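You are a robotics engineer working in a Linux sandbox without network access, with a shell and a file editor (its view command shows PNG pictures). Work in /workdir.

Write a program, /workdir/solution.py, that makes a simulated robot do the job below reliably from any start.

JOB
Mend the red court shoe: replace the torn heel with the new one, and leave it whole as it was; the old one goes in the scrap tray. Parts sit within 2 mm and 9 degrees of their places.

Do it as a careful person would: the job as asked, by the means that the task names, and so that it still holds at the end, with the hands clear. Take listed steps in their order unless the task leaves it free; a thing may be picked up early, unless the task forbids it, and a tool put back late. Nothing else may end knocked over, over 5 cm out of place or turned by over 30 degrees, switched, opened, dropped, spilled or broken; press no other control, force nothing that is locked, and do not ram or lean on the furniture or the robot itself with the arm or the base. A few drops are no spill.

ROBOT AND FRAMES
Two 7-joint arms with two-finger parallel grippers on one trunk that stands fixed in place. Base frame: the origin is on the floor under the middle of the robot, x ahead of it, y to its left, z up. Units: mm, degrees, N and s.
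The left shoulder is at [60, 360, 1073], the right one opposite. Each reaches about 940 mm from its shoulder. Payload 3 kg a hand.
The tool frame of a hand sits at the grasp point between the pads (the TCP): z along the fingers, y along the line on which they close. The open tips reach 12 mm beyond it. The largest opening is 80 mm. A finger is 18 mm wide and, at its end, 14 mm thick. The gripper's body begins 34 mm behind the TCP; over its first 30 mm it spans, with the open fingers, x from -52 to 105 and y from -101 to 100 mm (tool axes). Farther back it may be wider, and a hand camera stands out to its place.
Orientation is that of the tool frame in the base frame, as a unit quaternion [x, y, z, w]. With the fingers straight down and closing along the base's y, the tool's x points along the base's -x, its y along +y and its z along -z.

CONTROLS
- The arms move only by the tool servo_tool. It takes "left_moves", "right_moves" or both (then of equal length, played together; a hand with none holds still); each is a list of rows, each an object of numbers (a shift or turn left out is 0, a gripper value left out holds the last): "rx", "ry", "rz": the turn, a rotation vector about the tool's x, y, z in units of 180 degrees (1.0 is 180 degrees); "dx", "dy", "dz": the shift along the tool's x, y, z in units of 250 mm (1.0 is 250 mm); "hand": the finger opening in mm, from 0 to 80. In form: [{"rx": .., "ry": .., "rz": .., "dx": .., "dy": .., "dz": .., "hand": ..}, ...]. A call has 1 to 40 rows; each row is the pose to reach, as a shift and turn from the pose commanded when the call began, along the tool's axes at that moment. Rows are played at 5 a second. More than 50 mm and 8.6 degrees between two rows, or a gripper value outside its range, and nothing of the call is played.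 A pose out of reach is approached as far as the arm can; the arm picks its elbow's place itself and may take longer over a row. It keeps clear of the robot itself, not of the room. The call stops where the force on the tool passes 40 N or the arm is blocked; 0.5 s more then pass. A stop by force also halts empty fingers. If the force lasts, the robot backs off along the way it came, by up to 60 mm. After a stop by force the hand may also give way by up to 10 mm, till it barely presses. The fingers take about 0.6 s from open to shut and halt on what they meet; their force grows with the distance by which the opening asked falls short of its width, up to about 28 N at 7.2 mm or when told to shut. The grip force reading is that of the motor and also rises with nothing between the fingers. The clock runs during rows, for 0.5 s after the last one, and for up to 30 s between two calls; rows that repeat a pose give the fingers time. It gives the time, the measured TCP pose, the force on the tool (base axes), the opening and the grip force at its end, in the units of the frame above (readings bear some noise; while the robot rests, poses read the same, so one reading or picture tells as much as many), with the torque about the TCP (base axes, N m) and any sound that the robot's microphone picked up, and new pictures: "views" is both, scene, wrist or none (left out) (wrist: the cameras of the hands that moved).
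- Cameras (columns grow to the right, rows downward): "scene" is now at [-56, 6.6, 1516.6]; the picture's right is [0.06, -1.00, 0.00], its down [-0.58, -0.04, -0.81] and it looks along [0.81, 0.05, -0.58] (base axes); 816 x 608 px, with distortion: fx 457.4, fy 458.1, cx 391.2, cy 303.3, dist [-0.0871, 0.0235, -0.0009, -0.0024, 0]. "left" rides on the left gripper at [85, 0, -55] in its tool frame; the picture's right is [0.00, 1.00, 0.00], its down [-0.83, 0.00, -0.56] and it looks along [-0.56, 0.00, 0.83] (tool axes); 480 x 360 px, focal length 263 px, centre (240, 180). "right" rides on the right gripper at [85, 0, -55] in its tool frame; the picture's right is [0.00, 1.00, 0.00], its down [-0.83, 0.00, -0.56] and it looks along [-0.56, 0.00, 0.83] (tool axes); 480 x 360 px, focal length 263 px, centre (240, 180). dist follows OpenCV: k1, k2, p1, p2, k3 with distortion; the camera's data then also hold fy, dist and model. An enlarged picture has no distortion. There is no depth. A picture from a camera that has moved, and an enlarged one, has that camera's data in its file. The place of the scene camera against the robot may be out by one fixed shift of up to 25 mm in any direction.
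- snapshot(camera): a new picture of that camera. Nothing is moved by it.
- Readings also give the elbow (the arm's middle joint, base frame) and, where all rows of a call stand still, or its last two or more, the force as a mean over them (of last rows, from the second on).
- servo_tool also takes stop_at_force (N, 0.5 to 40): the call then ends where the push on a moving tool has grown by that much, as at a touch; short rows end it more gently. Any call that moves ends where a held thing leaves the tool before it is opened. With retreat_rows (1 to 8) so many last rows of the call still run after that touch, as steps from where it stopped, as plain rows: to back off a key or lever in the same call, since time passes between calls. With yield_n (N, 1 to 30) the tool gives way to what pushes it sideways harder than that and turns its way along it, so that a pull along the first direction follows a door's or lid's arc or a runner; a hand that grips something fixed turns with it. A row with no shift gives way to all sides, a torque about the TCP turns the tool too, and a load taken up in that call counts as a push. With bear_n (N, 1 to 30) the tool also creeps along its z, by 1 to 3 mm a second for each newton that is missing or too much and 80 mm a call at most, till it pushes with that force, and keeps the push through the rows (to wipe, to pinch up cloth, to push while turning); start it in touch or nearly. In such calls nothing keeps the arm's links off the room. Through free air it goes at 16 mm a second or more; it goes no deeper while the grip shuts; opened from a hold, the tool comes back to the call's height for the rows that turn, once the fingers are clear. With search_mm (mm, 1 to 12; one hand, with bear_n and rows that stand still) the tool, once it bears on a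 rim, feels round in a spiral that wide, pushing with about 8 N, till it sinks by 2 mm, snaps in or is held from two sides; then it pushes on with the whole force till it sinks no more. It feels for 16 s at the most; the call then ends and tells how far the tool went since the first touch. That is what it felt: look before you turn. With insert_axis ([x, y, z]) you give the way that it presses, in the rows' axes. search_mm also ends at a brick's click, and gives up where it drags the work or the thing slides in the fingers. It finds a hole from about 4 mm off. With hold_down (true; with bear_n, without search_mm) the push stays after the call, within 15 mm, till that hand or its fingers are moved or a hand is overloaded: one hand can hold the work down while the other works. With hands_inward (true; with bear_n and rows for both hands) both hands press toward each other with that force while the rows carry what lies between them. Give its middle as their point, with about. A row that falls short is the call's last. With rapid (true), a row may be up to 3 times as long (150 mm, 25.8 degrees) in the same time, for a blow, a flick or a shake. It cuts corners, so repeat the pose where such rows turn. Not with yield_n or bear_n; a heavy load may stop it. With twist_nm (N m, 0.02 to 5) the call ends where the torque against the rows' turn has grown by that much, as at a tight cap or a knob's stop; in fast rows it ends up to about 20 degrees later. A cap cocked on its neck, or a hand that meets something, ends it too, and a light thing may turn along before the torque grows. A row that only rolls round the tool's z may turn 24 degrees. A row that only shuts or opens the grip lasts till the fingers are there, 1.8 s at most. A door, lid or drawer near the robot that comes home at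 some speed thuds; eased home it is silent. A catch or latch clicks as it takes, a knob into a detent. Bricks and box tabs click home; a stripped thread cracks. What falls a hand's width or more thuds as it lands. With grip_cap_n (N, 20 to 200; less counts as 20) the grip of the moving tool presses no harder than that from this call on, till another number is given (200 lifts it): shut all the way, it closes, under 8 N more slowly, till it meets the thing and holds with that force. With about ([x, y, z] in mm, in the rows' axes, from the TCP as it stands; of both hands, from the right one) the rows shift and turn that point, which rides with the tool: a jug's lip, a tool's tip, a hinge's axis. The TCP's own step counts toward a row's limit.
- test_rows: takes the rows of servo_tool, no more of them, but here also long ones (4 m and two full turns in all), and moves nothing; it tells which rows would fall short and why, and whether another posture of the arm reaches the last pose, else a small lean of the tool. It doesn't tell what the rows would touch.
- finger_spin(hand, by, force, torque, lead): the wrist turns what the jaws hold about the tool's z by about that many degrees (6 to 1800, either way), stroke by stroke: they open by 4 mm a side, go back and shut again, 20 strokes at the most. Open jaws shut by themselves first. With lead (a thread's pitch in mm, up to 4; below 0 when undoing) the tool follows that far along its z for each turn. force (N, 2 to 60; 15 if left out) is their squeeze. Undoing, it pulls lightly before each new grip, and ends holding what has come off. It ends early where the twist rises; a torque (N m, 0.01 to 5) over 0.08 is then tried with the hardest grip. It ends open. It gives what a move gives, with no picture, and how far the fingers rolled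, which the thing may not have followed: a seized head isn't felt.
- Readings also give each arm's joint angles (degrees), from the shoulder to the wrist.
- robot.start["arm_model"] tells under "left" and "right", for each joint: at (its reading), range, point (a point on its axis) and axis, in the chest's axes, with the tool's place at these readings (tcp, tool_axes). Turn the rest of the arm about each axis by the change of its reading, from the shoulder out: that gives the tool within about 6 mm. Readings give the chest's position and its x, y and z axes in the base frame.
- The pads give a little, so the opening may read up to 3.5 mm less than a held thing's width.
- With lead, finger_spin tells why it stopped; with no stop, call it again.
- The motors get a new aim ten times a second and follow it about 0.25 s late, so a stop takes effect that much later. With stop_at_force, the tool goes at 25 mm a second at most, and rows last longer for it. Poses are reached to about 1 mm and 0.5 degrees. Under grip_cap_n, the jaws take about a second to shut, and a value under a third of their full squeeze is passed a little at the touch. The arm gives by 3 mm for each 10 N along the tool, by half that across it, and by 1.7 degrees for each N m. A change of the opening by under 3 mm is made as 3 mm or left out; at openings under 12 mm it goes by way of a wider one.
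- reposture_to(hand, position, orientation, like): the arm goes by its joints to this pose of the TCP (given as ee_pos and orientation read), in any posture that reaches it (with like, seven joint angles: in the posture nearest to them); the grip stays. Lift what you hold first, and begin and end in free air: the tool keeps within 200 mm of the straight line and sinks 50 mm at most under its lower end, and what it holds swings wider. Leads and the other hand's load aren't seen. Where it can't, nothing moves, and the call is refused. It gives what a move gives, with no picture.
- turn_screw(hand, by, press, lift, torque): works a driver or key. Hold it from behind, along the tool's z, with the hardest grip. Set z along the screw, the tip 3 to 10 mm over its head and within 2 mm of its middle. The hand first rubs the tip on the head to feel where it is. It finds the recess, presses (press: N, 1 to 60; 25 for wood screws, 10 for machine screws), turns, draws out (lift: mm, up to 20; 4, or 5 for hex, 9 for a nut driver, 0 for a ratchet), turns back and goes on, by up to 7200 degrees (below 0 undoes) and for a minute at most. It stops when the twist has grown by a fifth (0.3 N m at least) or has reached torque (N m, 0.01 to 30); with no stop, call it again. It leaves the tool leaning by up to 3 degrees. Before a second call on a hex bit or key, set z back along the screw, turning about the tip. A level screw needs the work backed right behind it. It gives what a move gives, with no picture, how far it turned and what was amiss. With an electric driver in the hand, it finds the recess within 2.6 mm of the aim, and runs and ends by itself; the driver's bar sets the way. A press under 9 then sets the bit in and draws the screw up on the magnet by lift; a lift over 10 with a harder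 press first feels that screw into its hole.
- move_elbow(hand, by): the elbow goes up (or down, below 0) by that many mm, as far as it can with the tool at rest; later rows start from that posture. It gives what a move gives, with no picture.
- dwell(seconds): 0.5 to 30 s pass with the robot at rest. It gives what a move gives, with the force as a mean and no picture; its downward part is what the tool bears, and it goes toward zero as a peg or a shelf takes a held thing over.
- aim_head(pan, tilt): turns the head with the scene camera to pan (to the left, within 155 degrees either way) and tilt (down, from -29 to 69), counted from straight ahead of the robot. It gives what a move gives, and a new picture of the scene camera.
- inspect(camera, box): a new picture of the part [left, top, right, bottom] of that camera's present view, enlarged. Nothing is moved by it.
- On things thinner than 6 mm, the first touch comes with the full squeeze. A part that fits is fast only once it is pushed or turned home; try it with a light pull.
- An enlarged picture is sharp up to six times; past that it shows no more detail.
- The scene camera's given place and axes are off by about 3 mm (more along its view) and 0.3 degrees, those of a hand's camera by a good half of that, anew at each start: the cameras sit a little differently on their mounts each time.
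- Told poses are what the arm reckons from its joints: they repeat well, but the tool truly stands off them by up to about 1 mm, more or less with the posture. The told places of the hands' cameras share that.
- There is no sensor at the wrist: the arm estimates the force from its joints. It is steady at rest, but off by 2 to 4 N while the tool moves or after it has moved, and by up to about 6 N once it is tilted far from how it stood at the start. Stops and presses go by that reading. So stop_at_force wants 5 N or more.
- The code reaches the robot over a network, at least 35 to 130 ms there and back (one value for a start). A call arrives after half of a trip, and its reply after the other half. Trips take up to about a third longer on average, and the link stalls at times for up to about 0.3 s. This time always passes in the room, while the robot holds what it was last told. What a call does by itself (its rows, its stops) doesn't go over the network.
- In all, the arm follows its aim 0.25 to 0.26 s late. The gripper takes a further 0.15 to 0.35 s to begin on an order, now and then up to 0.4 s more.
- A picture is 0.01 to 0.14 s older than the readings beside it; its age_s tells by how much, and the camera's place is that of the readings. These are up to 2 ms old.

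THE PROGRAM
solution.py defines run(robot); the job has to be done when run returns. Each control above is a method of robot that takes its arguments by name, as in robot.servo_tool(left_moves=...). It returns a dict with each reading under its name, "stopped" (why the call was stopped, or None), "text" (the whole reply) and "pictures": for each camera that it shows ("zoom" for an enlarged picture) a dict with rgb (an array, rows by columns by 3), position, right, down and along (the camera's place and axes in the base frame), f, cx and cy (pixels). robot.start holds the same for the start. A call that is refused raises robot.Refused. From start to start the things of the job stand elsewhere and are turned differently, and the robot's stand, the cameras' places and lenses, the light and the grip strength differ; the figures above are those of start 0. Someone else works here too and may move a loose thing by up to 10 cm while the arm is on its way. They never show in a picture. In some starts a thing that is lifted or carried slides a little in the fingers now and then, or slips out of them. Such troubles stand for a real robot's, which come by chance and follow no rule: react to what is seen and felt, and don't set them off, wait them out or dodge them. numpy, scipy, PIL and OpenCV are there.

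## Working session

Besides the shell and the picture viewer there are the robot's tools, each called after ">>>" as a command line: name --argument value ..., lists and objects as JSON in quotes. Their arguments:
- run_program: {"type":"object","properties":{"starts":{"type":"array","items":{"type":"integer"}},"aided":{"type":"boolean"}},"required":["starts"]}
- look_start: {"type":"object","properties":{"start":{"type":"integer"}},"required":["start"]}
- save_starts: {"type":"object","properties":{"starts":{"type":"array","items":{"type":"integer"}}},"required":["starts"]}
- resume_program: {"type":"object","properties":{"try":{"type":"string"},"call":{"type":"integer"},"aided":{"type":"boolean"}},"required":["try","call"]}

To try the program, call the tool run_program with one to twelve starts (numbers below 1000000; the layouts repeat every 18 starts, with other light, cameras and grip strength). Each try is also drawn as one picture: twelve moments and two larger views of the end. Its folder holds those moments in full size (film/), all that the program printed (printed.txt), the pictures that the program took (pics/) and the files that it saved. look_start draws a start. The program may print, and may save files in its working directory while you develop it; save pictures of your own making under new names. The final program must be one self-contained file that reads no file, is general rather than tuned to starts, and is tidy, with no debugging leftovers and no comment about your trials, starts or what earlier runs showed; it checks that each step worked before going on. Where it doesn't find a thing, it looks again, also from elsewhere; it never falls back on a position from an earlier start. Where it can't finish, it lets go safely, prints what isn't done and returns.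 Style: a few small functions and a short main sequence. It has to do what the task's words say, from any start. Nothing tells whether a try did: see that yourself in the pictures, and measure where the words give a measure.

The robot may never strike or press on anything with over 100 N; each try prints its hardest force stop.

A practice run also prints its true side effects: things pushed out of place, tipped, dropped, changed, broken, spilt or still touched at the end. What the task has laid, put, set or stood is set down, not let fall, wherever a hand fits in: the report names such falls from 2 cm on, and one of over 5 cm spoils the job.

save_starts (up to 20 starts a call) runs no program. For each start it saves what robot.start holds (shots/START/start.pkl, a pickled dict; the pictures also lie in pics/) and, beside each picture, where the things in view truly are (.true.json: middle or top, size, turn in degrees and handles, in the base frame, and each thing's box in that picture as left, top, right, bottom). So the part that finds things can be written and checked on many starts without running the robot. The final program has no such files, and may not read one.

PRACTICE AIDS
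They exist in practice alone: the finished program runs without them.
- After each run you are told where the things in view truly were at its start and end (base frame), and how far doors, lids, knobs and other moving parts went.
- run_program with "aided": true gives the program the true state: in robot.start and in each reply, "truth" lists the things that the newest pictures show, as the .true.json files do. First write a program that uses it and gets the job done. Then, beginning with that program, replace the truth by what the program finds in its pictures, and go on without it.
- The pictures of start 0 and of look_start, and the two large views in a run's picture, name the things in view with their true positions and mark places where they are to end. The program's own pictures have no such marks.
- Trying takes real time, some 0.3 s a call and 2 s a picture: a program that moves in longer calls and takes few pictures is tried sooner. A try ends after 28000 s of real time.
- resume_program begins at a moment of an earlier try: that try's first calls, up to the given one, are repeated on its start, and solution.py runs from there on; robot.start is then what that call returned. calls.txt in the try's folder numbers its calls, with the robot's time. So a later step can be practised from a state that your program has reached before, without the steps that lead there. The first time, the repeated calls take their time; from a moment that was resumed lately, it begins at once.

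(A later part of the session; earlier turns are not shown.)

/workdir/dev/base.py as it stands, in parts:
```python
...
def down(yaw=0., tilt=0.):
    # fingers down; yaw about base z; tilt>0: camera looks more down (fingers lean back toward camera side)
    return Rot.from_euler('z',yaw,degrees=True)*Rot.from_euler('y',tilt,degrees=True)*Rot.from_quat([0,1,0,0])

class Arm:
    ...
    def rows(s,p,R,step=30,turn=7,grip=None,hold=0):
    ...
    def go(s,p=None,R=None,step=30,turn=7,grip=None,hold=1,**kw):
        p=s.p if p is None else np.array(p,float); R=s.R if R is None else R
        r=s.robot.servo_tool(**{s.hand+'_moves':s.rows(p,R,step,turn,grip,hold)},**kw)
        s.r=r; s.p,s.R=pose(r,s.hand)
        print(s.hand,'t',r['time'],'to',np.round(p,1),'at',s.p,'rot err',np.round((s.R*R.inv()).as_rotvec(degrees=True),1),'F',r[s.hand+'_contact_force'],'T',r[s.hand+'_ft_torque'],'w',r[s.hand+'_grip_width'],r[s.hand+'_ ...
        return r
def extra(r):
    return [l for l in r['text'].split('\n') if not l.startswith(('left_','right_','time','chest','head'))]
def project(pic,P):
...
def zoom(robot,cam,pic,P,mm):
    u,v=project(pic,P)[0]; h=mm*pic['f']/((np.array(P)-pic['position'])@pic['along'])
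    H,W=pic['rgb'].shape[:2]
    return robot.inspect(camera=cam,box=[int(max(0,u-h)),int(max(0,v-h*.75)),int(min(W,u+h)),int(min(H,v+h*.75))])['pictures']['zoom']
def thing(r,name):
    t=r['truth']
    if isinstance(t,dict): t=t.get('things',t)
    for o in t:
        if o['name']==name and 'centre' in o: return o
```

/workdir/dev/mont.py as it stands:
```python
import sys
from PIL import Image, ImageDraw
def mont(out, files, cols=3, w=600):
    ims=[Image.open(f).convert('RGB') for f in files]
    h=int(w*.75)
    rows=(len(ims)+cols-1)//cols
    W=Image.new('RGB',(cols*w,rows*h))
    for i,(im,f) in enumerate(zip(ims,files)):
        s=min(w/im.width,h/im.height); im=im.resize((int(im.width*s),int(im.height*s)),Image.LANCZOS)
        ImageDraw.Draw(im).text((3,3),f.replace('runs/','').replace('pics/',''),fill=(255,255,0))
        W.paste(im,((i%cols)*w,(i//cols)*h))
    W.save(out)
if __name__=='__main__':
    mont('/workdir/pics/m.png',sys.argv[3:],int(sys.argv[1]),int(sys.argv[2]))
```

View /workdir/pics/m.png

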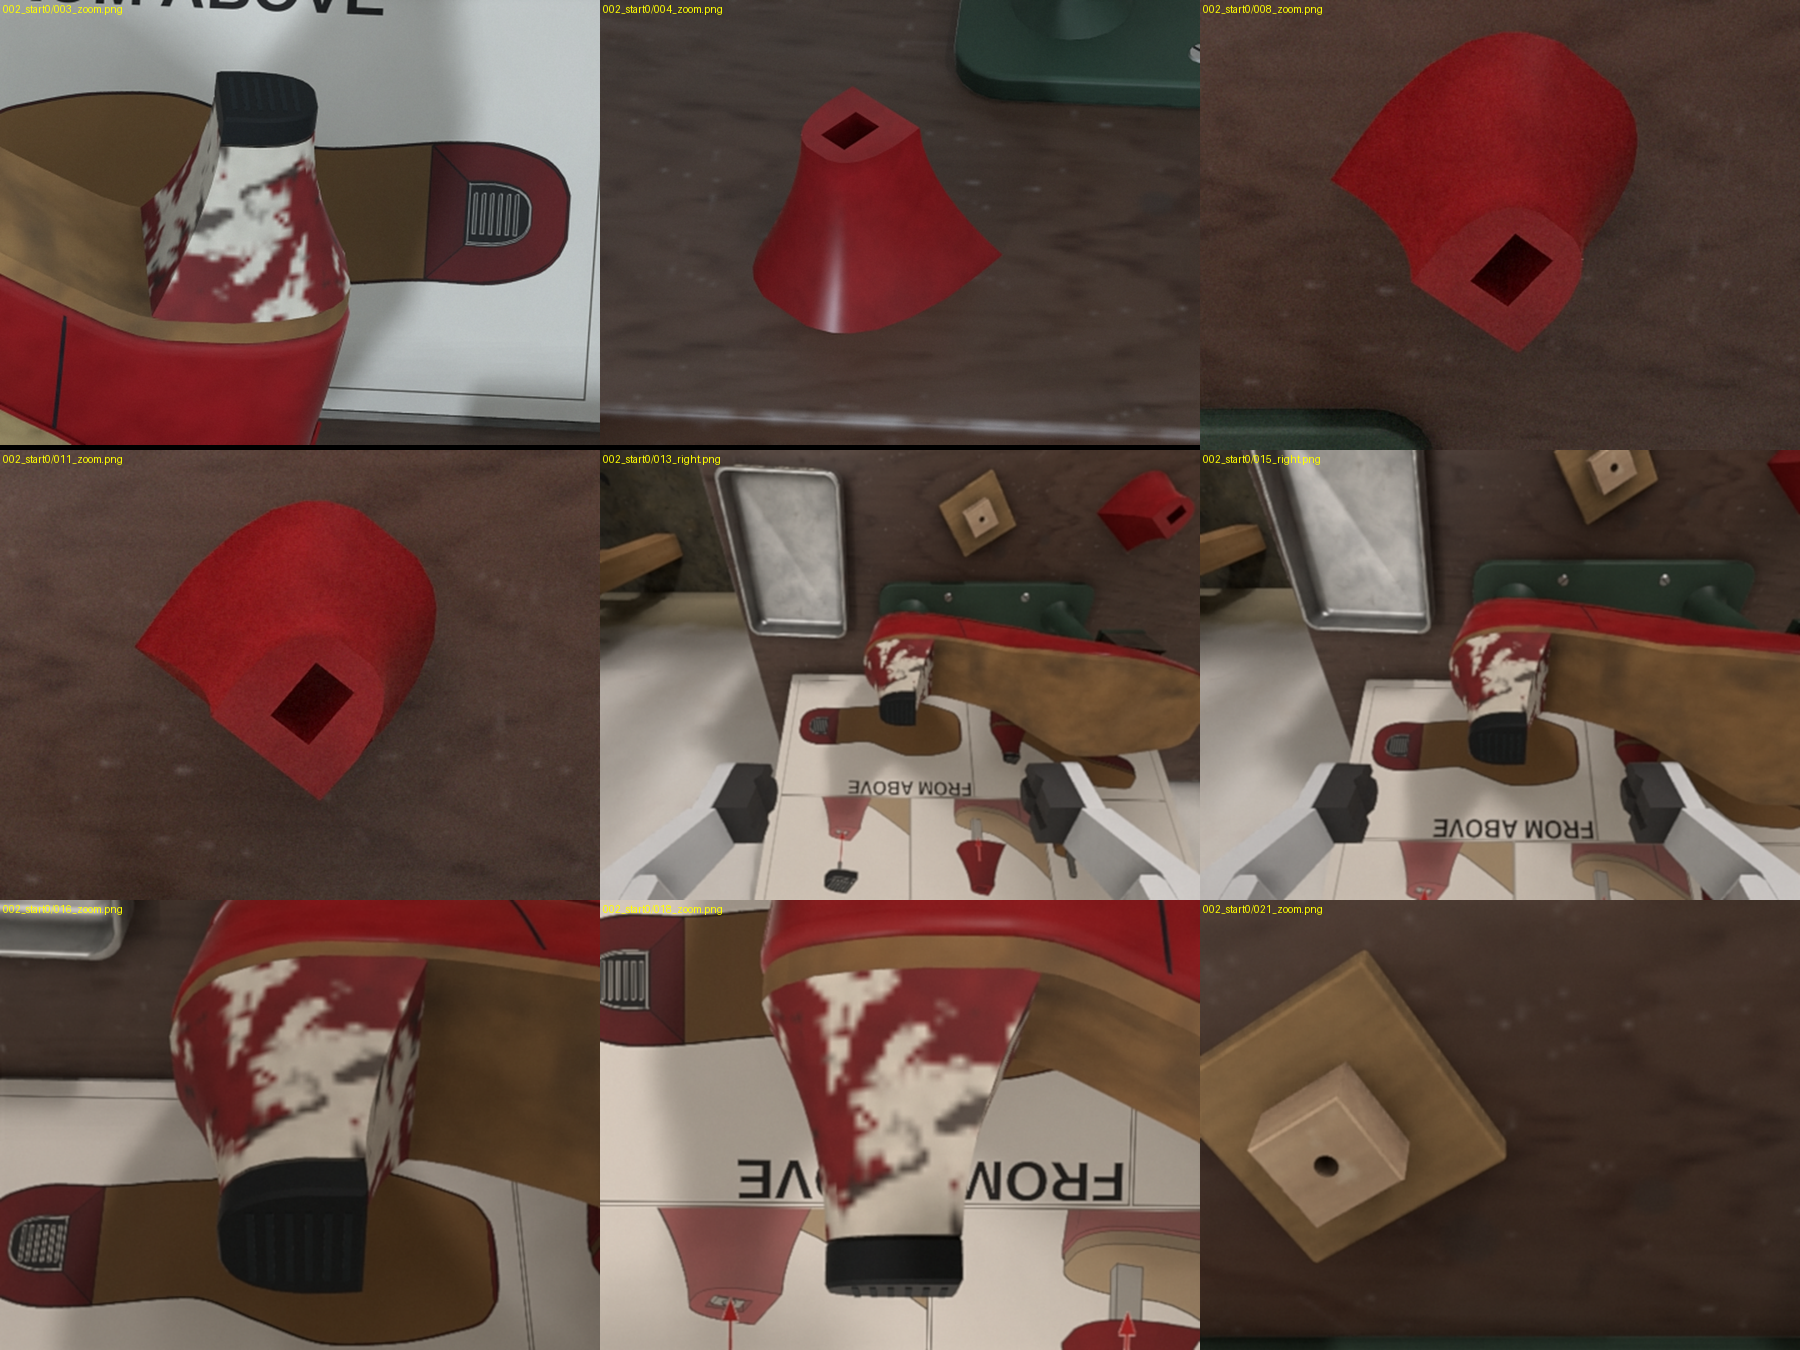

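```bash
cd /workdir; cat > dev/e2.py <<'EOF'
def T(r,*names):
    for n in names: print('    ',thing(r,n))
def run(robot):
    R=Arm(robot,'right')
    P=np.array([761,-126.5,1020.])
    r=R.go(P+[0,0,60],down(90),grip=45,views='wrist')
    r=R.go(P+[0,0,15],down(90),step=15)
    for k in range(3): r=R.go(P+[0,0,15],down(90),step=15)
    r=R.go(P,down(90),step=5,views='wrist')
    zoom(robot,'right',r['pictures']['right'],P,40)
    r=R.go(P,down(90),grip=0,hold=5,views='wrist')
    zoom(robot,'right',r['pictures']['right'],P,40)
    sc=robot.start['pictures']['scene']
    zoom(robot,'scene',sc,P,80)
    for k in range(8):
        r=R.go(R.p+[0,0,2.5],down(90),step=1)
    r=R.go(P+[0,0,40],down(90),step=5,views='both')
    T(r,'small heel tip','torn heel','red court shoe')
    zoom(robot,'right',r['pictures']['right'],R.p,40)
    zoom(robot,'scene',sc,P,80)
    r=R.go(P+[0,35,50],down(90),views='wrist')
    zoom(robot,'right',r['pictures']['right'],P-[0,0,12],30)
    B=np.array([663,-54,874.])
    r=R.go([663,-54,1070],down(0),views='wrist')
    r=R.go(B+[0,0,50],down(0),views='wrist')
    zoom(robot,'right',r['pictures']['right'],B+[0,0,20],50)
    r=R.go(B+[0,0,30],down(0),step=10,views='wrist')
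    r=R.go(B+[0,0,30],down(0),step=10,views='wrist')
    zoom(robot,'right',r['pictures']['right'],B+[0,0,5],30)
    r=R.go(B+[0,0,8],down(0),step=2,stop_at_force=6,views='both')
    T(r,'small heel tip','drilled block')
    zoom(robot,'right',r['pictures']['right'],B+[0,0,5],30)
EOF
cat dev/base.py dev/e2.py > solution.py
```

```text
(no output)
```

>>> run_program --starts '[0]' --aided true

```text
start 0: the program crashed; ended at 35 s after 30 calls; force stops 3, the hardest at 63 N; side effects: re shoe was pushed out of place; re worn is still touched; picture: runs/003_start0/film.png
truly, at the start (base frame, mm): new heel middle [657.0, 96.0, 873.0], turned -39.0 degrees; small heel tip middle [761.0, -126.0, 1006.0], turned 90.0 degrees; torn heel middle [761.0, -126.0, 984.0], turned 90.0 degrees; scrap tray top [700.0, -228.0, 854.0], turned -93.0 degrees; red court shoe middle [762.0, -35.0, 945.0], turned 90.0 degrees; scrap tray middle [700.0, -228.0, 864.0], turned -93.0 degrees
truly, at the end (base frame, mm): new heel middle [657.0, 96.0, 873.0], turned -39.0 degrees; small heel tip middle [663.0, -48.0, 992.0], turned 1.0 degrees; torn heel middle [649.0, -47.0, 970.0], turned -4.0 degrees; scrap tray top [700.0, -228.0, 854.0], turned -93.0 degrees; red court shoe middle [700.0, -52.0, 885.0], turned -4.0 degrees; drilled block middle [654.0, -77.0, 862.0], turned -51.0 degrees; scrap tray middle [700.0, -228.0, 864.0], turned -93.0 degrees; leaflet middle [940.0, -48.0, 983.0], turned -91.0 degrees; top stock chest drawer middle [755.0, 50.0, 723.0], slid to 0.0 (shut 0.0, open 343.0)
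truly, parts that move: top stock chest drawer slides from 0 (shut) to 343 (open) mm: 0 at the start, 0 to 0 on the way, 0 at the end
ints allow a turn about the tool's z of: [100.0, -260.0]"]
right t 31.2 to [663. -54. 924.] at [667.1 -49.  997. ] rot err [ 0.9 -1.1 -0.1] F [-1.2, -0.6, -1.2] T [0.29, -0.08, 0.07] w 25.8 28.2 stop stopped in row 5 (right hand): the force on the tool passed its limit at 63 N (the readings are from after the stop); the commanded pose is now the measured one ["right joints allow a turn about the tool's z of: [100.0, -260.0]", 'stops so far: 1, the hardest at 63 N', 'stopped in row 5 (right hand): the force on the tool passed its limit at 63 N (the readings are from after the stop); the commanded pose is now the measured one']
right t 32.8 to [663. -54. 904.] at [669.2 -49.9 983.9] rot err [ 1.6 -1.8 -0.1] F [0.0, -0.2, -0.2] T [0.09, 0.03, 0.1] w 30.3 28.4 stop stopped in row 5 (right hand): the force on the tool passed its limit at 40 N (the readings are from after the stop); the commanded pose is now the measured one ["right joints allow a turn about the tool's z of: [100.0, -260.0]", 'stops so far: 2, the hardest at 63 N', 'stopped in row 5 (right hand): the force on the tool passed its limit at 40 N (the readings are from after the stop); the commanded pose is now the measured one']
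right t 34.4 to [663. -54. 904.] at [670.5 -48.2 979.5] rot err [ 1.5 -2.3  0. ] F [1.4, 0.1, -0.6] T [0.12, 0.15, -0.06] w 30.9 28.1 stop stopped in row 5 (right hand): the force on the tool passed its limit at 43 N (the readings are from after the stop); the commanded pose is now the measured one ["right joints allow a turn about the tool's z of: [100.0, -260.0]", 'stops so far: 3, the hardest at 63 N', 'stopped in row 5 (right hand): the force on the tool passed its limit at 43 N (the readings are from after the stop); the commanded pose is now the measured one']
Traceback (most recent call last):
  File "solution.py", line 79, in run
    r=R.go(B+[0,0,8],down(0),step=2,stop_at_force=6,views='both')
  File "solution.py", line 28, in go
    r=s.robot.servo_tool(**{s.hand+'_moves':s.rows(p,R,step,turn,grip,hold)},**kw)
Refused: the rows must be a list of 1 to 40 entries
```

```bash
cd /workdir; sed -i "s/if not l.startswith(('left_','right_','time','chest','head'))/if not l.startswith(('left','right','time','chest','head','stop'))/" dev/base.py; sed 's/\["right joints allow[^]]*\]"//' runs/003_start0/printed.txt | cut -c1-230 | head -30; ls runs/003_start0/pics/*.png | xargs -n1 basename | tr '\n' ' '
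```

```text
right t 3.5 to [ 761.  -126.5 1080. ] at [ 760.7 -126.6 1080. ] rot err [ 0.2 -0.   0.1] F [0.1, -0.8, 0.3] T [0.22, 0.04, 0.0] w 44.9 0.0 stop None ]
right t 5.1 to [ 761.  -126.5 1035. ] at [ 761.7 -126.6 1035.1] rot err [ 0.2 -0.   0. ] F [0.3, -0.6, 0.3] T [0.12, 0.07, 0.05] w 44.9 0.1 stop None ]
right t 6.1 to [ 761.  -126.5 1035. ] at [ 760.5 -126.7 1035.1] rot err [-0.4 -0.1  0. ] F [1.0, -1.8, -0.3] T [0.22, 0.17, -0.01] w 44.9 0.1 stop None ]
right t 7.1 to [ 761.  -126.5 1035. ] at [ 761.2 -126.6 1035.1] rot err [ 0.1 -0.1  0. ] F [1.2, -0.9, -0.7] T [0.12, 0.18, 0.0] w 44.9 0.0 stop None ]
right t 8.1 to [ 761.  -126.5 1035. ] at [ 761.2 -126.6 1035.2] rot err [ 0.1 -0.1  0. ] F [1.2, -0.9, -0.7] T [0.16, 0.16, 0.02] w 44.9 0.0 stop None ]
right t 9.7 to [ 761.  -126.5 1020. ] at [ 760.8 -126.7 1019.6] rot err [ 0.1 -0.1  0. ] F [0.2, -0.4, 1.0] T [0.07, 0.05, 0.02] w 44.9 0.1 stop None ]
right t 11.6 to [ 761.  -126.5 1020. ] at [ 761.1 -126.8 1019.7] rot err [0.2 0.8 0. ] F [-0.7, -0.9, 0.3] T [0.08, 0.14, 0.0] w 25.2 27.9 stop None ]
right t 13.2 to [ 761.1 -126.8 1022.2] at [ 761.3 -125.9 1020.9] rot err [-0.2 -0.2 -0.2] F [0.8, 0.3, -2.5] T [0.12, 0.13, 0.08] w 25.2 27.9 stop None ]
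right t 14.6 to [ 761.3 -125.9 1023.4] at [ 761.  -125.  1022.6] rot err [-0.1 -0.2  0. ] F [0.8, 2.6, -6.5] T [0.18, 0.1, 0.04] w 25.2 28.0 stop None ]
right t 16.0 to [ 761.  -125.  1025.1] at [ 760.8 -124.7 1025.4] rot err [-0.  -0.2  0. ] F [1.4, 2.6, -6.3] T [0.18, 0.15, -0.12] w 25.2 28.1 stop None ]
right t 17.4 to [ 760.8 -124.7 1027.9] at [ 760.7 -125.  1027.4] rot err [-0.  -0.2  0. ] F [1.2, 2.8, -6.9] T [0.16, 0.06, -0.12] w 25.2 28.5 stop None ]
right t 18.8 to [ 760.7 -125.  1029.9] at [ 761.1 -124.8 1030.1] rot err [0.1 0.4 0. ] F [0.1, 2.4, -7.3] T [0.09, 0.01, -0.09] w 25.2 28.1 stop None ]
right t 20.2 to [ 761.1 -124.8 1032.6] at [ 761.2 -125.2 1033.2] rot err [ 0.2 -0.1  0. ] F [0.3, 1.9, -7.5] T [0.19, -0.03, -0.1] w 25.2 28.1 stop None ]
right t 21.5 to [ 761.2 -125.2 1035.7] at [ 761.5 -125.6 1035.8] rot err [-0.2 -0.1  0.1] F [0.3, 2.4, -6.5] T [0.26, 0.03, -0.16] w 25.2 28.2 stop None ]
right t 23.0 to [ 761.5 -125.6 1038.3] at [ 761.3 -125.5 1037.3] rot err [-0.2  0.   0.1] F [0.5, 2.8, -7.0] T [0.23, 0.09, -0.13] w 25.2 27.7 stop None ]
right t 24.8 to [ 761.  -126.5 1060. ] at [ 760.7 -127.  1061.5] rot err [-0.3 -0.2  0. ] F [0.2, -1.2, -4.5] T [0.13, 0.0, -0.13] w 25.2 27.9 stop None ]
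     {'name': 'small heel tip', 'centre': [761.0, -127.0, 1048.0], 'size': [26.0, 26.0, 20.0], 'yaw': 90.0, 'tilt': 3, 'foot_top_z': [1037.0, 1059.0]}
     {'name': 'torn heel', 'centre': [760.0, -131.0, 1024.0], 'size': [56.0, 56.0, 46.0], 'yaw': 90.0, 'tilt': 13, 'foot_top_z': [995.0, 1053.0]}
     {'name': 'red court shoe', 'centre': [761.0, -52.0, 965.0], 'size': [237.0, 84.0, 142.0], 'yaw': 91.0, 'tilt': 13, 'foot_top_z': [869.0, 1061.0]}
right t 26.2 to [ 761.   -91.5 1070. ] at [ 761.1  -91.5 1071. ] rot err [ 0.1  0.4 -0.2] F [0.1, -1.6, -4.0] T [0.12, -0.14, 0.09] w 25.2 28.3 stop None ]
right t 29.7 to [ 663.  -54. 1070.] at [ 663.   -54.7 1070.3] rot err [ 0.2 -0.2  0.2] F [0.9, 0.2, -3.6] T [0.09, 0.17, 0.06] w 25.2 28.0 stop None ]
right t 31.2 to [663. -54. 924.] at [667.1 -49.  997. ] rot err [ 0.9 -1.1 -0.1] F [-1.2, -0.6, -1.2] T [0.29, -0.08, 0.07] w 25.8 28.2 stop stopped in row 5 (right hand): the force on the tool passed its limit at 63 N (the readin
right t 32.8 to [663. -54. 904.] at [669.2 -49.9 983.9] rot err [ 1.6 -1.8 -0.1] F [0.0, -0.2, -0.2] T [0.09, 0.03, 0.1] w 30.3 28.4 stop stopped in row 5 (right hand): the force on the tool passed its limit at 40 N (the readings 
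right t 34.4 to [663. -54. 904.] at [670.5 -48.2 979.5] rot err [ 1.5 -2.3  0. ] F [1.4, 0.1, -0.6] T [0.12, 0.15, -0.06] w 30.9 28.1 stop stopped in row 5 (right hand): the force on the tool passed its limit at 43 N (the readings
Traceback (most recent call last):
  File "solution.py", line 79, in run
000_left.png 000_right.png 000_scene.png 001_right.png 007_right.png 008_zoom.png 009_right.png 011_zoom.png 012_zoom.png 023_right.png 023_scene.png 024_zoom.png 025_zoom.png 026_right.png 027_zoom.png 028_right.png 029_right.png 031_zoom.png 032_right.png 033_right.png 034_zoom.png 
```

View /workdir/runs/003_start0/film.png

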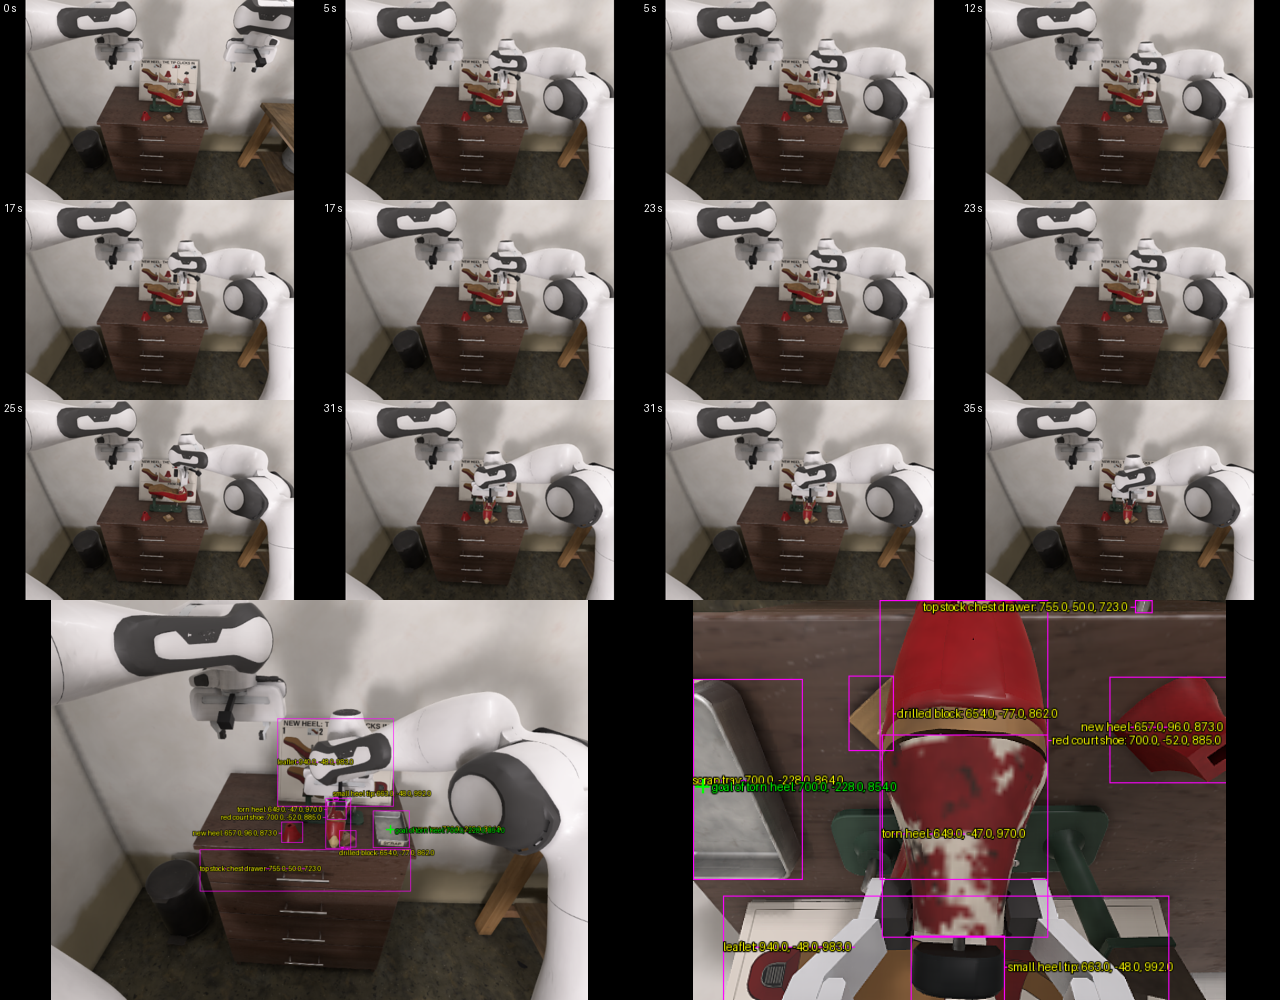

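```bash
cd /workdir; P=runs/003_start0/pics; python3 dev/mont.py 3 560 $P/007_right.png $P/008_zoom.png $P/011_zoom.png $P/012_zoom.png $P/024_zoom.png $P/025_zoom.png
```

```text
(no output)
```

View /workdir/pics/m.png

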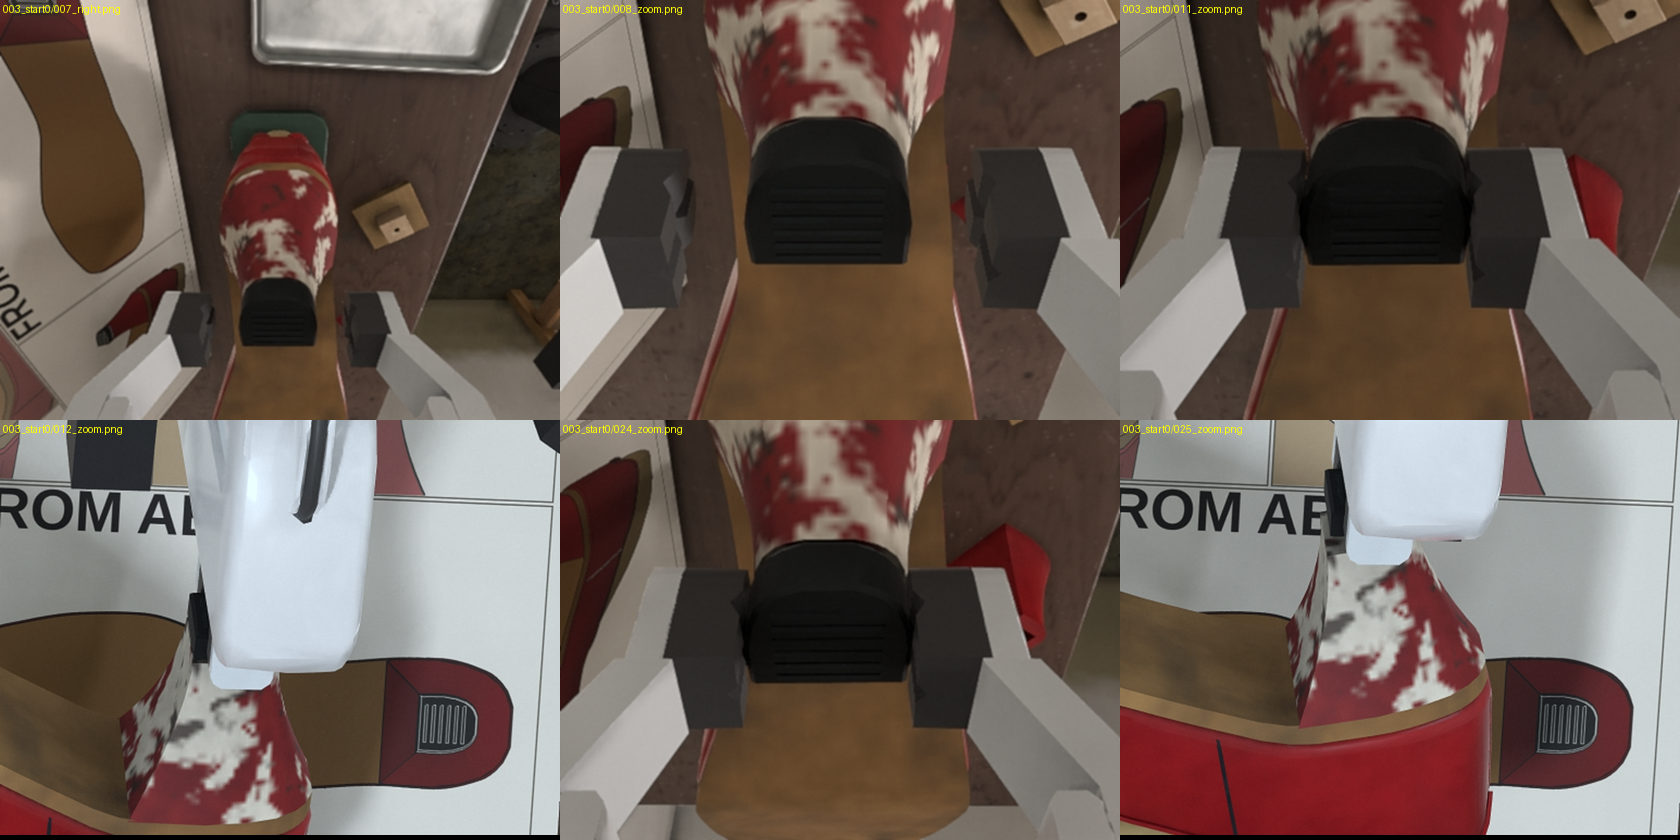

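```bash
cd /workdir; sed -i "s/'stop',r\['stopped'\]/'stop',(r['stopped'] or '')[:110]/" dev/base.py; cat > dev/e3.py <<'EOF'
def T(r,*names):
    for n in names: print('    ',thing(r,n))
def run(robot):
    R=Arm(robot,'right'); L=Arm(robot,'left')
    L.go([480,330,1250],down(0))
    P=np.array([761,-126.5,1020.])
    r=R.go([560,-60,1050],down(0,-45),views='wrist')
    r=R.go([560,-60,1020],down(0,-55),views='wrist')
    zoom(robot,'right',r['pictures']['right'],[761,-35,950],150)
    r=R.go([700,-60,1100],down(0,0))
    r=R.go(P+[0,0,40],down(90),grip=0,views='wrist')
    r=R.go(P-[0,0,0],down(90),step=2,stop_at_force=5)
    r=R.go(P+[0,0,40],down(90))
    for dy in (60,75,90,110,130,150):
        r=R.go(P+[0,dy,25],down(90))
        r=R.go([761,P[1]+dy,985],down(90),step=2,stop_at_force=5)
        r=R.go(P+[0,dy,25],down(90))
    r=R.go(P+[0,0,100],down(90))
    r=R.go([660,-120,1100],down(0))
    r=R.go([660,-120,900],down(0))
    r=R.go([660,-120,850],down(0),step=2,stop_at_force=5)
    r=R.go([660,-120,1100],down(0),views='both')
    T(r,'red court shoe')
EOF
cat dev/base.py dev/e3.py > solution.py
```

```text
(no output)
```

>>> run_program --starts '[0]' --aided true

```text
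start 0: the program ran to its end; ended at 73 s after 31 calls; force stops 0; side effects: none; picture: runs/004_start0/film.png
truly, at the start (base frame, mm): new heel middle [657.0, 96.0, 873.0], turned -39.0 degrees; small heel tip middle [761.0, -126.0, 1006.0], turned 90.0 degrees; torn heel middle [761.0, -126.0, 984.0], turned 90.0 degrees; scrap tray top [700.0, -228.0, 854.0], turned -93.0 degrees; red court shoe middle [762.0, -35.0, 945.0], turned 90.0 degrees; scrap tray middle [700.0, -228.0, 864.0], turned -93.0 degrees
truly, at the end (base frame, mm): new heel middle [657.0, 96.0, 873.0], turned -39.0 degrees; small heel tip middle [761.0, -127.0, 1006.0], turned 90.0 degrees; torn heel middle [761.0, -126.0, 984.0], turned 90.0 degrees; scrap tray top [700.0, -228.0, 854.0], turned -93.0 degrees; red court shoe middle [762.0, -35.0, 945.0], turned 90.0 degrees; drilled block middle [663.0, -54.0, 862.0], turned -57.0 degrees; scrap tray middle [700.0, -228.0, 864.0], turned -93.0 degrees; leaflet middle [940.0, -48.0, 983.0], turned -91.0 degrees; top stock chest drawer middle [755.0, 50.0, 723.0], slid to 0.0 (shut 0.0, open 343.0)
truly, parts that move: top stock chest drawer slides from 0 (shut) to 343 (open) mm: 0 at the start, 0 to 0 on the way, 0 at the end; second stock chest drawer slides from 0 (shut) to 343 (open) mm: 0 at the start, 0 to 0 on the way, 0 at the end
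t [ 761.5  -17.4 1023.5] rot err [ 0.2 -0.   0. ] F [1.3, -1.1, 0.2] T [0.18, 0.15, -0.06] w 0.0 21.8 stop stopped in row 15 (right hand): the force on the tool changed by as much as was asked; the commanded pose now  []
right t 48.1 to [ 761.   -16.5 1045. ] at [ 760.4  -15.7 1044.5] rot err [ 0.2 -0.   0. ] F [0.8, -0.7, 0.5] T [0.23, 0.08, -0.03] w 0.0 21.8 stop  []
right t 49.5 to [ 761.     3.5 1045. ] at [ 759.2   -5.1 1044.7] rot err [-0.3 -0.2  0. ] F [-0.2, -0.9, 0.2] T [0.25, -0.1, -0.03] w 0.0 21.9 stop  []
right t 52.5 to [761.    3.5 985. ] at [ 760.    -3.2 1028.1] rot err [-0.3  0.   0. ] F [0.1, 0.2, 0.4] T [0.07, 0.05, 0.0] w 0.0 22.0 stop stopped in row 12 (right hand): the force on the tool changed by as much as was asked; the commanded pose now  []
right t 53.5 to [ 761.     3.5 1045. ] at [ 7.5980e+02 -2.0000e-01  1.0362e+03] rot err [ 0.2 -0.2 -0.1] F [-0.3, -0.2, 0.2] T [0.19, -0.01, -0.09] w 0.0 22.0 stop  []
right t 54.6 to [ 761.    23.5 1045. ] at [ 758.4    1.3 1035.7] rot err [ 0.2  0.1 -0.2] F [0.8, 1.2, 0.8] T [-0.11, 0.16, -0.1] w 0.0 21.5 stop  []
right t 56.7 to [761.   23.5 985. ] at [ 758.7    5.6 1027.9] rot err [ 0.2 -0.  -0.2] F [-0.3, -1.0, 1.1] T [0.07, -0.05, -0.03] w 0.0 22.0 stop stopped in row 7 (right hand): the force on the tool changed by as much as was asked; the commanded pose now l []
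right t 57.5 to [ 761.    23.5 1045. ] at [ 758.5    6.5 1028.8] rot err [ 0.2 -0.2  0. ] F [0.5, -1.8, -0.4] T [0.14, -0.03, -0.02] w 0.0 22.0 stop  []
right t 59.9 to [ 761.  -126.5 1120. ] at [ 761.6 -126.5 1120.2] rot err [-0.1  0.1  0.3] F [-0.7, 0.2, -0.1] T [0.04, -0.14, -0.1] w 0.0 21.9 stop  []
right t 63.3 to [ 660. -120. 1100.] at [ 660.  -119.5 1100.2] rot err [ 0.  -0.1 -0.1] F [0.2, -1.0, 0.2] T [0.23, 0.04, 0.11] w 0.0 22.1 stop  []
right t 65.5 to [ 660. -120.  900.] at [ 659.3 -120.   899.5] rot err [0. 0. 0.] F [-0.6, -0.3, 1.6] T [0.12, 0.01, -0.01] w 0.0 22.4 stop  []
right t 70.2 to [ 660. -120.  850.] at [ 659.8 -119.8  862.4] rot err [0. 0. 0.] F [0.0, 0.9, 2.0] T [-0.14, 0.01, -0.04] w 0.0 22.2 stop stopped in row 21 (right hand): the force on the tool changed by as much as was asked; the commanded pose now  []
right t 72.6 to [ 660. -120. 1100.] at [ 660.1 -120.2 1100. ] rot err [-0.1  0.   0. ] F [0.1, -0.7, 0.1] T [0.04, 0.04, 0.0] w 0.0 21.9 stop  []
     {'name': 'red court shoe', 'centre': [762.0, -35.0, 945.0], 'size': [237.0, 84.0, 142.0], 'yaw': 90.0, 'tilt': 0, 'foot_top_z': [874.0, 1016.0]}
```

```bash
cd /workdir; D=$(ls -d runs/* | tail -1); grep -E "stop [a-z]" $D/printed.txt | cut -c1-260; ls $D/pics/*.png | xargs -n1 basename | tr '\n' ' '
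```

```text
right t 18.3 to [ 761.  -126.5 1020. ] at [ 761.  -127.5 1028.6] rot err [0.2 0.2 0. ] F [-0.5, -1.6, 1.6] T [0.13, -0.14, -0.01] w 0.0 22.0 stop stopped in row 19 (right hand): the force on the tool changed by as much as was asked; the commanded pose now  []
right t 27.2 to [761.  -66.5 985. ] at [761.3 -67.3 994.5] rot err [0.1 0.1 0. ] F [0.7, -1.1, 1.0] T [0.11, -0.04, 0.15] w 0.0 21.8 stop stopped in row 28 (right hand): the force on the tool changed by as much as was asked; the commanded pose now  []
right t 34.8 to [761.  -51.5 985. ] at [ 761.1  -51.3 1004. ] rot err [ 0.2 -0.   0. ] F [0.0, -0.1, 1.9] T [0.07, -0.01, 0.05] w 0.0 22.0 stop stopped in row 24 (right hand): the force on the tool changed by as much as was asked; the commanded pose now  []
right t 41.4 to [761.  -36.5 985. ] at [ 761.3  -36.7 1012.5] rot err [-0.3  0.   0. ] F [-0.6, -1.2, 1.4] T [0.15, -0.12, 0.03] w 0.0 21.5 stop stopped in row 19 (right hand): the force on the tool changed by as much as was asked; the commanded pose now  []
right t 47.1 to [761.  -16.5 985. ] at [ 761.5  -17.4 1023.5] rot err [ 0.2 -0.   0. ] F [1.3, -1.1, 0.2] T [0.18, 0.15, -0.06] w 0.0 21.8 stop stopped in row 15 (right hand): the force on the tool changed by as much as was asked; the commanded pose now  []
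right t 52.5 to [761.    3.5 985. ] at [ 760.    -3.2 1028.1] rot err [-0.3  0.   0. ] F [0.1, 0.2, 0.4] T [0.07, 0.05, 0.0] w 0.0 22.0 stop stopped in row 12 (right hand): the force on the tool changed by as much as was asked; the commanded pose now  []
right t 56.7 to [761.   23.5 985. ] at [ 758.7    5.6 1027.9] rot err [ 0.2 -0.  -0.2] F [-0.3, -1.0, 1.1] T [0.07, -0.05, -0.03] w 0.0 22.0 stop stopped in row 7 (right hand): the force on the tool changed by as much as was asked; the commanded pose now l []
right t 70.2 to [ 660. -120.  850.] at [ 659.8 -119.8  862.4] rot err [0. 0. 0.] F [0.0, 0.9, 2.0] T [-0.14, 0.01, -0.04] w 0.0 22.2 stop stopped in row 21 (right hand): the force on the tool changed by as much as was asked; the commanded pose now  []
000_left.png 000_right.png 000_scene.png 002_right.png 004_right.png 005_zoom.png 008_right.png 042_right.png 042_scene.png 
```

```bash
cd /workdir; P=runs/004_start0/pics; python3 dev/mont.py 2 700 $P/004_right.png $P/005_zoom.png
```

```text
(no output)
```

View /workdir/pics/m.png

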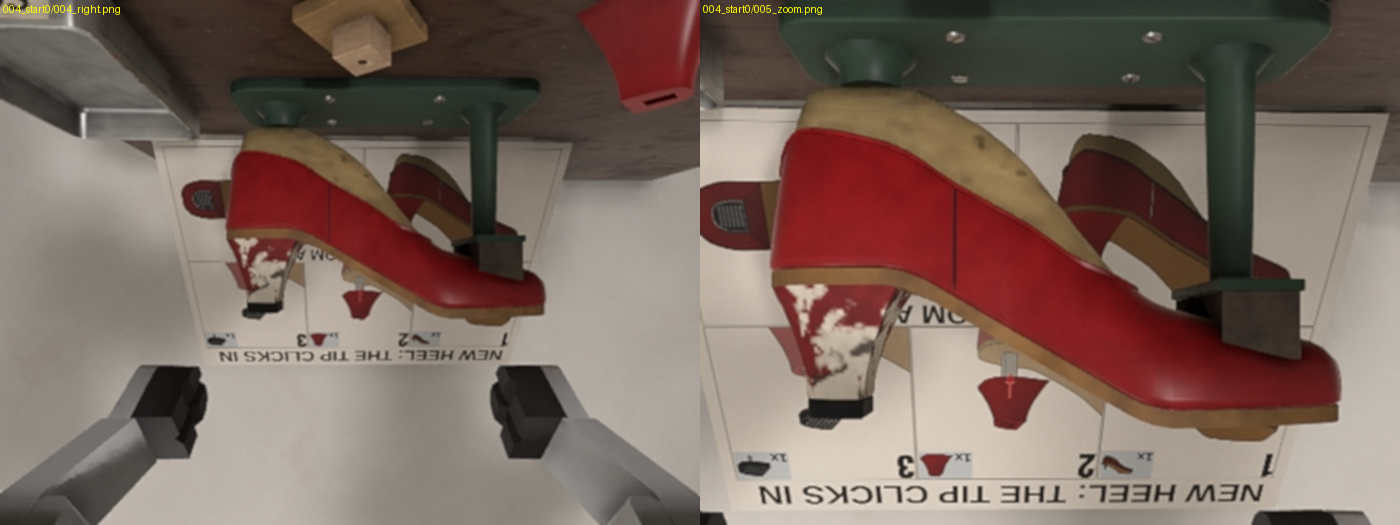

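```bash
cd /workdir; cat >> dev/base.py <<'EOF'
np.set_printoptions(suppress=True,precision=2)
def T(r,*names):
    for n in names:
        o=thing(r,n)
        print('    ',n,o and (o['centre'],o['yaw'],o['tilt'],o['foot_top_z']))
def lean(R,tx,ty):
    return Rot.from_euler('y',-tx,degrees=True)*Rot.from_euler('x',ty,degrees=True)*R
EOF
cat > dev/e4.py <<'EOF'
def run(robot):
    R=Arm(robot,'right'); L=Arm(robot,'left')
    P=np.array([761,-126.5,1020.5])
    RL=lean(down(-90),35,-10)
    Q=np.array([765,-126.5+90,1050])
    L.go([650,100,1150],RL,grip=0)
    L.go(Q,RL)
    r=L.go(Q-[0,0,55],RL,step=3,stop_at_force=5)
    r=L.go(L.p-[0,0,6],RL,step=2,views='both')
    R.go(P+[0,-100,40],down(90),grip=45,views='both')
    print(robot.test_rows(right_moves=R.rows(P+[0,60,15],down(90),step=10))['text'])
    r=R.go(P+[0,0,20],down(90),step=10,stop_at_force=8,views='both')
    if r['stopped']: return
    r=R.go(P,down(90),step=5,stop_at_force=8)
    if r['stopped']: return
    r=R.go(P,down(90),grip=0,hold=5)
    for k in range(10):
        r=R.go(R.p+[0,0,2],down(90),step=1,views='wrist')
        print('   L',r['left_ee_pos'],r['left_contact_force'])
        T(r,'small heel tip','torn heel','red court shoe')
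    r=R.go(views='both')
EOF
cat dev/base.py dev/e4.py > solution.py
```

```text
(no output)
```

>>> run_program --starts '[0]' --aided true

```text
start 0: the program ran to its end; ended at 38 s after 20 calls; force stops 0; side effects: re shoe is still touched; re tip is still touched; picture: runs/005_start0/film.png
truly, at the start (base frame, mm): new heel middle [657.0, 96.0, 873.0], turned -39.0 degrees; small heel tip middle [761.0, -126.0, 1006.0], turned 90.0 degrees; torn heel middle [761.0, -126.0, 984.0], turned 90.0 degrees; scrap tray top [700.0, -228.0, 854.0], turned -93.0 degrees; red court shoe middle [762.0, -35.0, 945.0], turned 90.0 degrees; scrap tray middle [700.0, -228.0, 864.0], turned -93.0 degrees
truly, at the end (base frame, mm): new heel middle [657.0, 96.0, 873.0], turned -39.0 degrees; small heel tip middle [760.0, -125.0, 1023.0], turned 90.0 degrees; torn heel middle [761.0, -125.0, 984.0], turned 90.0 degrees; scrap tray top [700.0, -228.0, 854.0], turned -93.0 degrees; red court shoe middle [762.0, -35.0, 945.0], turned 90.0 degrees; leaflet middle [940.0, -48.0, 983.0], turned -91.0 degrees; drilled block middle [663.0, -54.0, 862.0], turned -57.0 degrees; scrap tray middle [700.0, -228.0, 864.0], turned -93.0 degrees; top stock chest drawer middle [755.0, 50.0, 723.0], slid to 0.0 (shut 0.0, open 343.0)
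truly, parts that move: top stock chest drawer slides from 0 (shut) to 343 (open) mm: 0 at the start, 0 to 0 on the way, 0 at the end
] T [0.07, 0.14, -0.39] w 25.2 28.2 stop  []
   L [763.2, -37.3, 1016.2] [-6.9, 1.5, 6.8]
     small heel tip ([760.0, -127.0, 1006.0], 91.0, 1, [995.0, 1016.0])
     torn heel ([760.0, -126.0, 984.0], 90.0, 0, [961.0, 1008.0])
     red court shoe ([762.0, -35.0, 945.0], 90.0, 0, [874.0, 1016.0])
right t 31.7 to [ 760.6 -128.  1022.6] at [ 760.7 -127.6 1021.3] rot err [ 0.   0.2 -0.1] F [6.3, -0.9, -11.9] T [0.06, 0.09, -0.29] w 25.2 27.8 stop  []
   L [763.2, -37.0, 1016.5] [-7.1, 1.9, 7.1]
     small heel tip ([761.0, -126.0, 1006.0], 90.0, 1, [996.0, 1017.0])
     torn heel ([760.0, -126.0, 985.0], 90.0, 0, [961.0, 1008.0])
     red court shoe ([762.0, -35.0, 945.0], 90.0, 0, [873.0, 1017.0])
right t 33.2 to [ 760.7 -127.6 1023.3] at [ 760.8 -127.5 1022.3] rot err [ 0.2 -0.3  0.1] F [7.8, 1.3, -14.4] T [0.1, 0.22, -0.35] w 25.2 27.9 stop  []
   L [762.9, -37.1, 1016.5] [-8.4, 2.4, 7.2]
     small heel tip ([761.0, -126.0, 1008.0], 91.0, 0, [997.0, 1018.0])
     torn heel ([760.0, -125.0, 985.0], 90.0, 0, [962.0, 1009.0])
     red court shoe ([762.0, -35.0, 945.0], 90.0, 0, [874.0, 1017.0])
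right t 34.6 to [ 760.8 -127.5 1024.3] at [ 760.2 -126.7 1033.2] rot err [ 0.2 -0.8  0.7] F [1.1, -0.7, -0.9] T [0.16, 0.11, 0.03] w 25.2 28.2 stop  ['heard: pop']
   L [763.5, -37.4, 1015.9] [-3.3, -0.5, 5.9]
     small heel tip ([760.0, -125.0, 1018.0], 91.0, 1, [1008.0, 1029.0])
     torn heel ([761.0, -125.0, 984.0], 90.0, 0, [961.0, 1007.0])
     red court shoe ([762.0, -35.0, 945.0], 90.0, 0, [874.0, 1016.0])
right t 35.8 to [ 760.2 -126.7 1035.2] at [ 759.7 -126.6 1035. ] rot err [ 0.2 -0.3  0.2] F [1.0, -0.8, -0.6] T [0.08, 0.18, -0.02] w 25.2 28.1 stop  []
   L [763.5, -37.4, 1015.8] [-3.6, -0.3, 6.2]
     small heel tip ([759.0, -125.0, 1020.0], 91.0, 0, [1010.0, 1031.0])
     torn heel ([761.0, -125.0, 984.0], 90.0, 0, [961.0, 1007.0])
     red court shoe ([762.0, -35.0, 945.0], 90.0, 0, [874.0, 1016.0])
right t 37.0 to [ 759.7 -126.6 1037. ] at [ 760.1 -126.5 1037.6] rot err [-0.4  0.1 -0.4] F [-0.3, -1.4, -0.2] T [0.09, 0.03, -0.06] w 25.2 27.5 stop  []
   L [763.5, -37.4, 1015.8] [-3.6, -0.2, 6.1]
     small heel tip ([760.0, -125.0, 1023.0], 90.0, 1, [1013.0, 1033.0])
     torn heel ([761.0, -125.0, 984.0], 90.0, 0, [961.0, 1007.0])
     red court shoe ([762.0, -35.0, 945.0], 90.0, 0, [874.0, 1016.0])
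right t 38.0 to [ 760.1 -126.5 1037.6] at [ 759.8 -126.6 1037.9] rot err [-0.   0.   0.1] F [-0.2, -1.4, -0.2] T [0.13, 0.08, -0.05] w 25.2 28.1 stop  []
```

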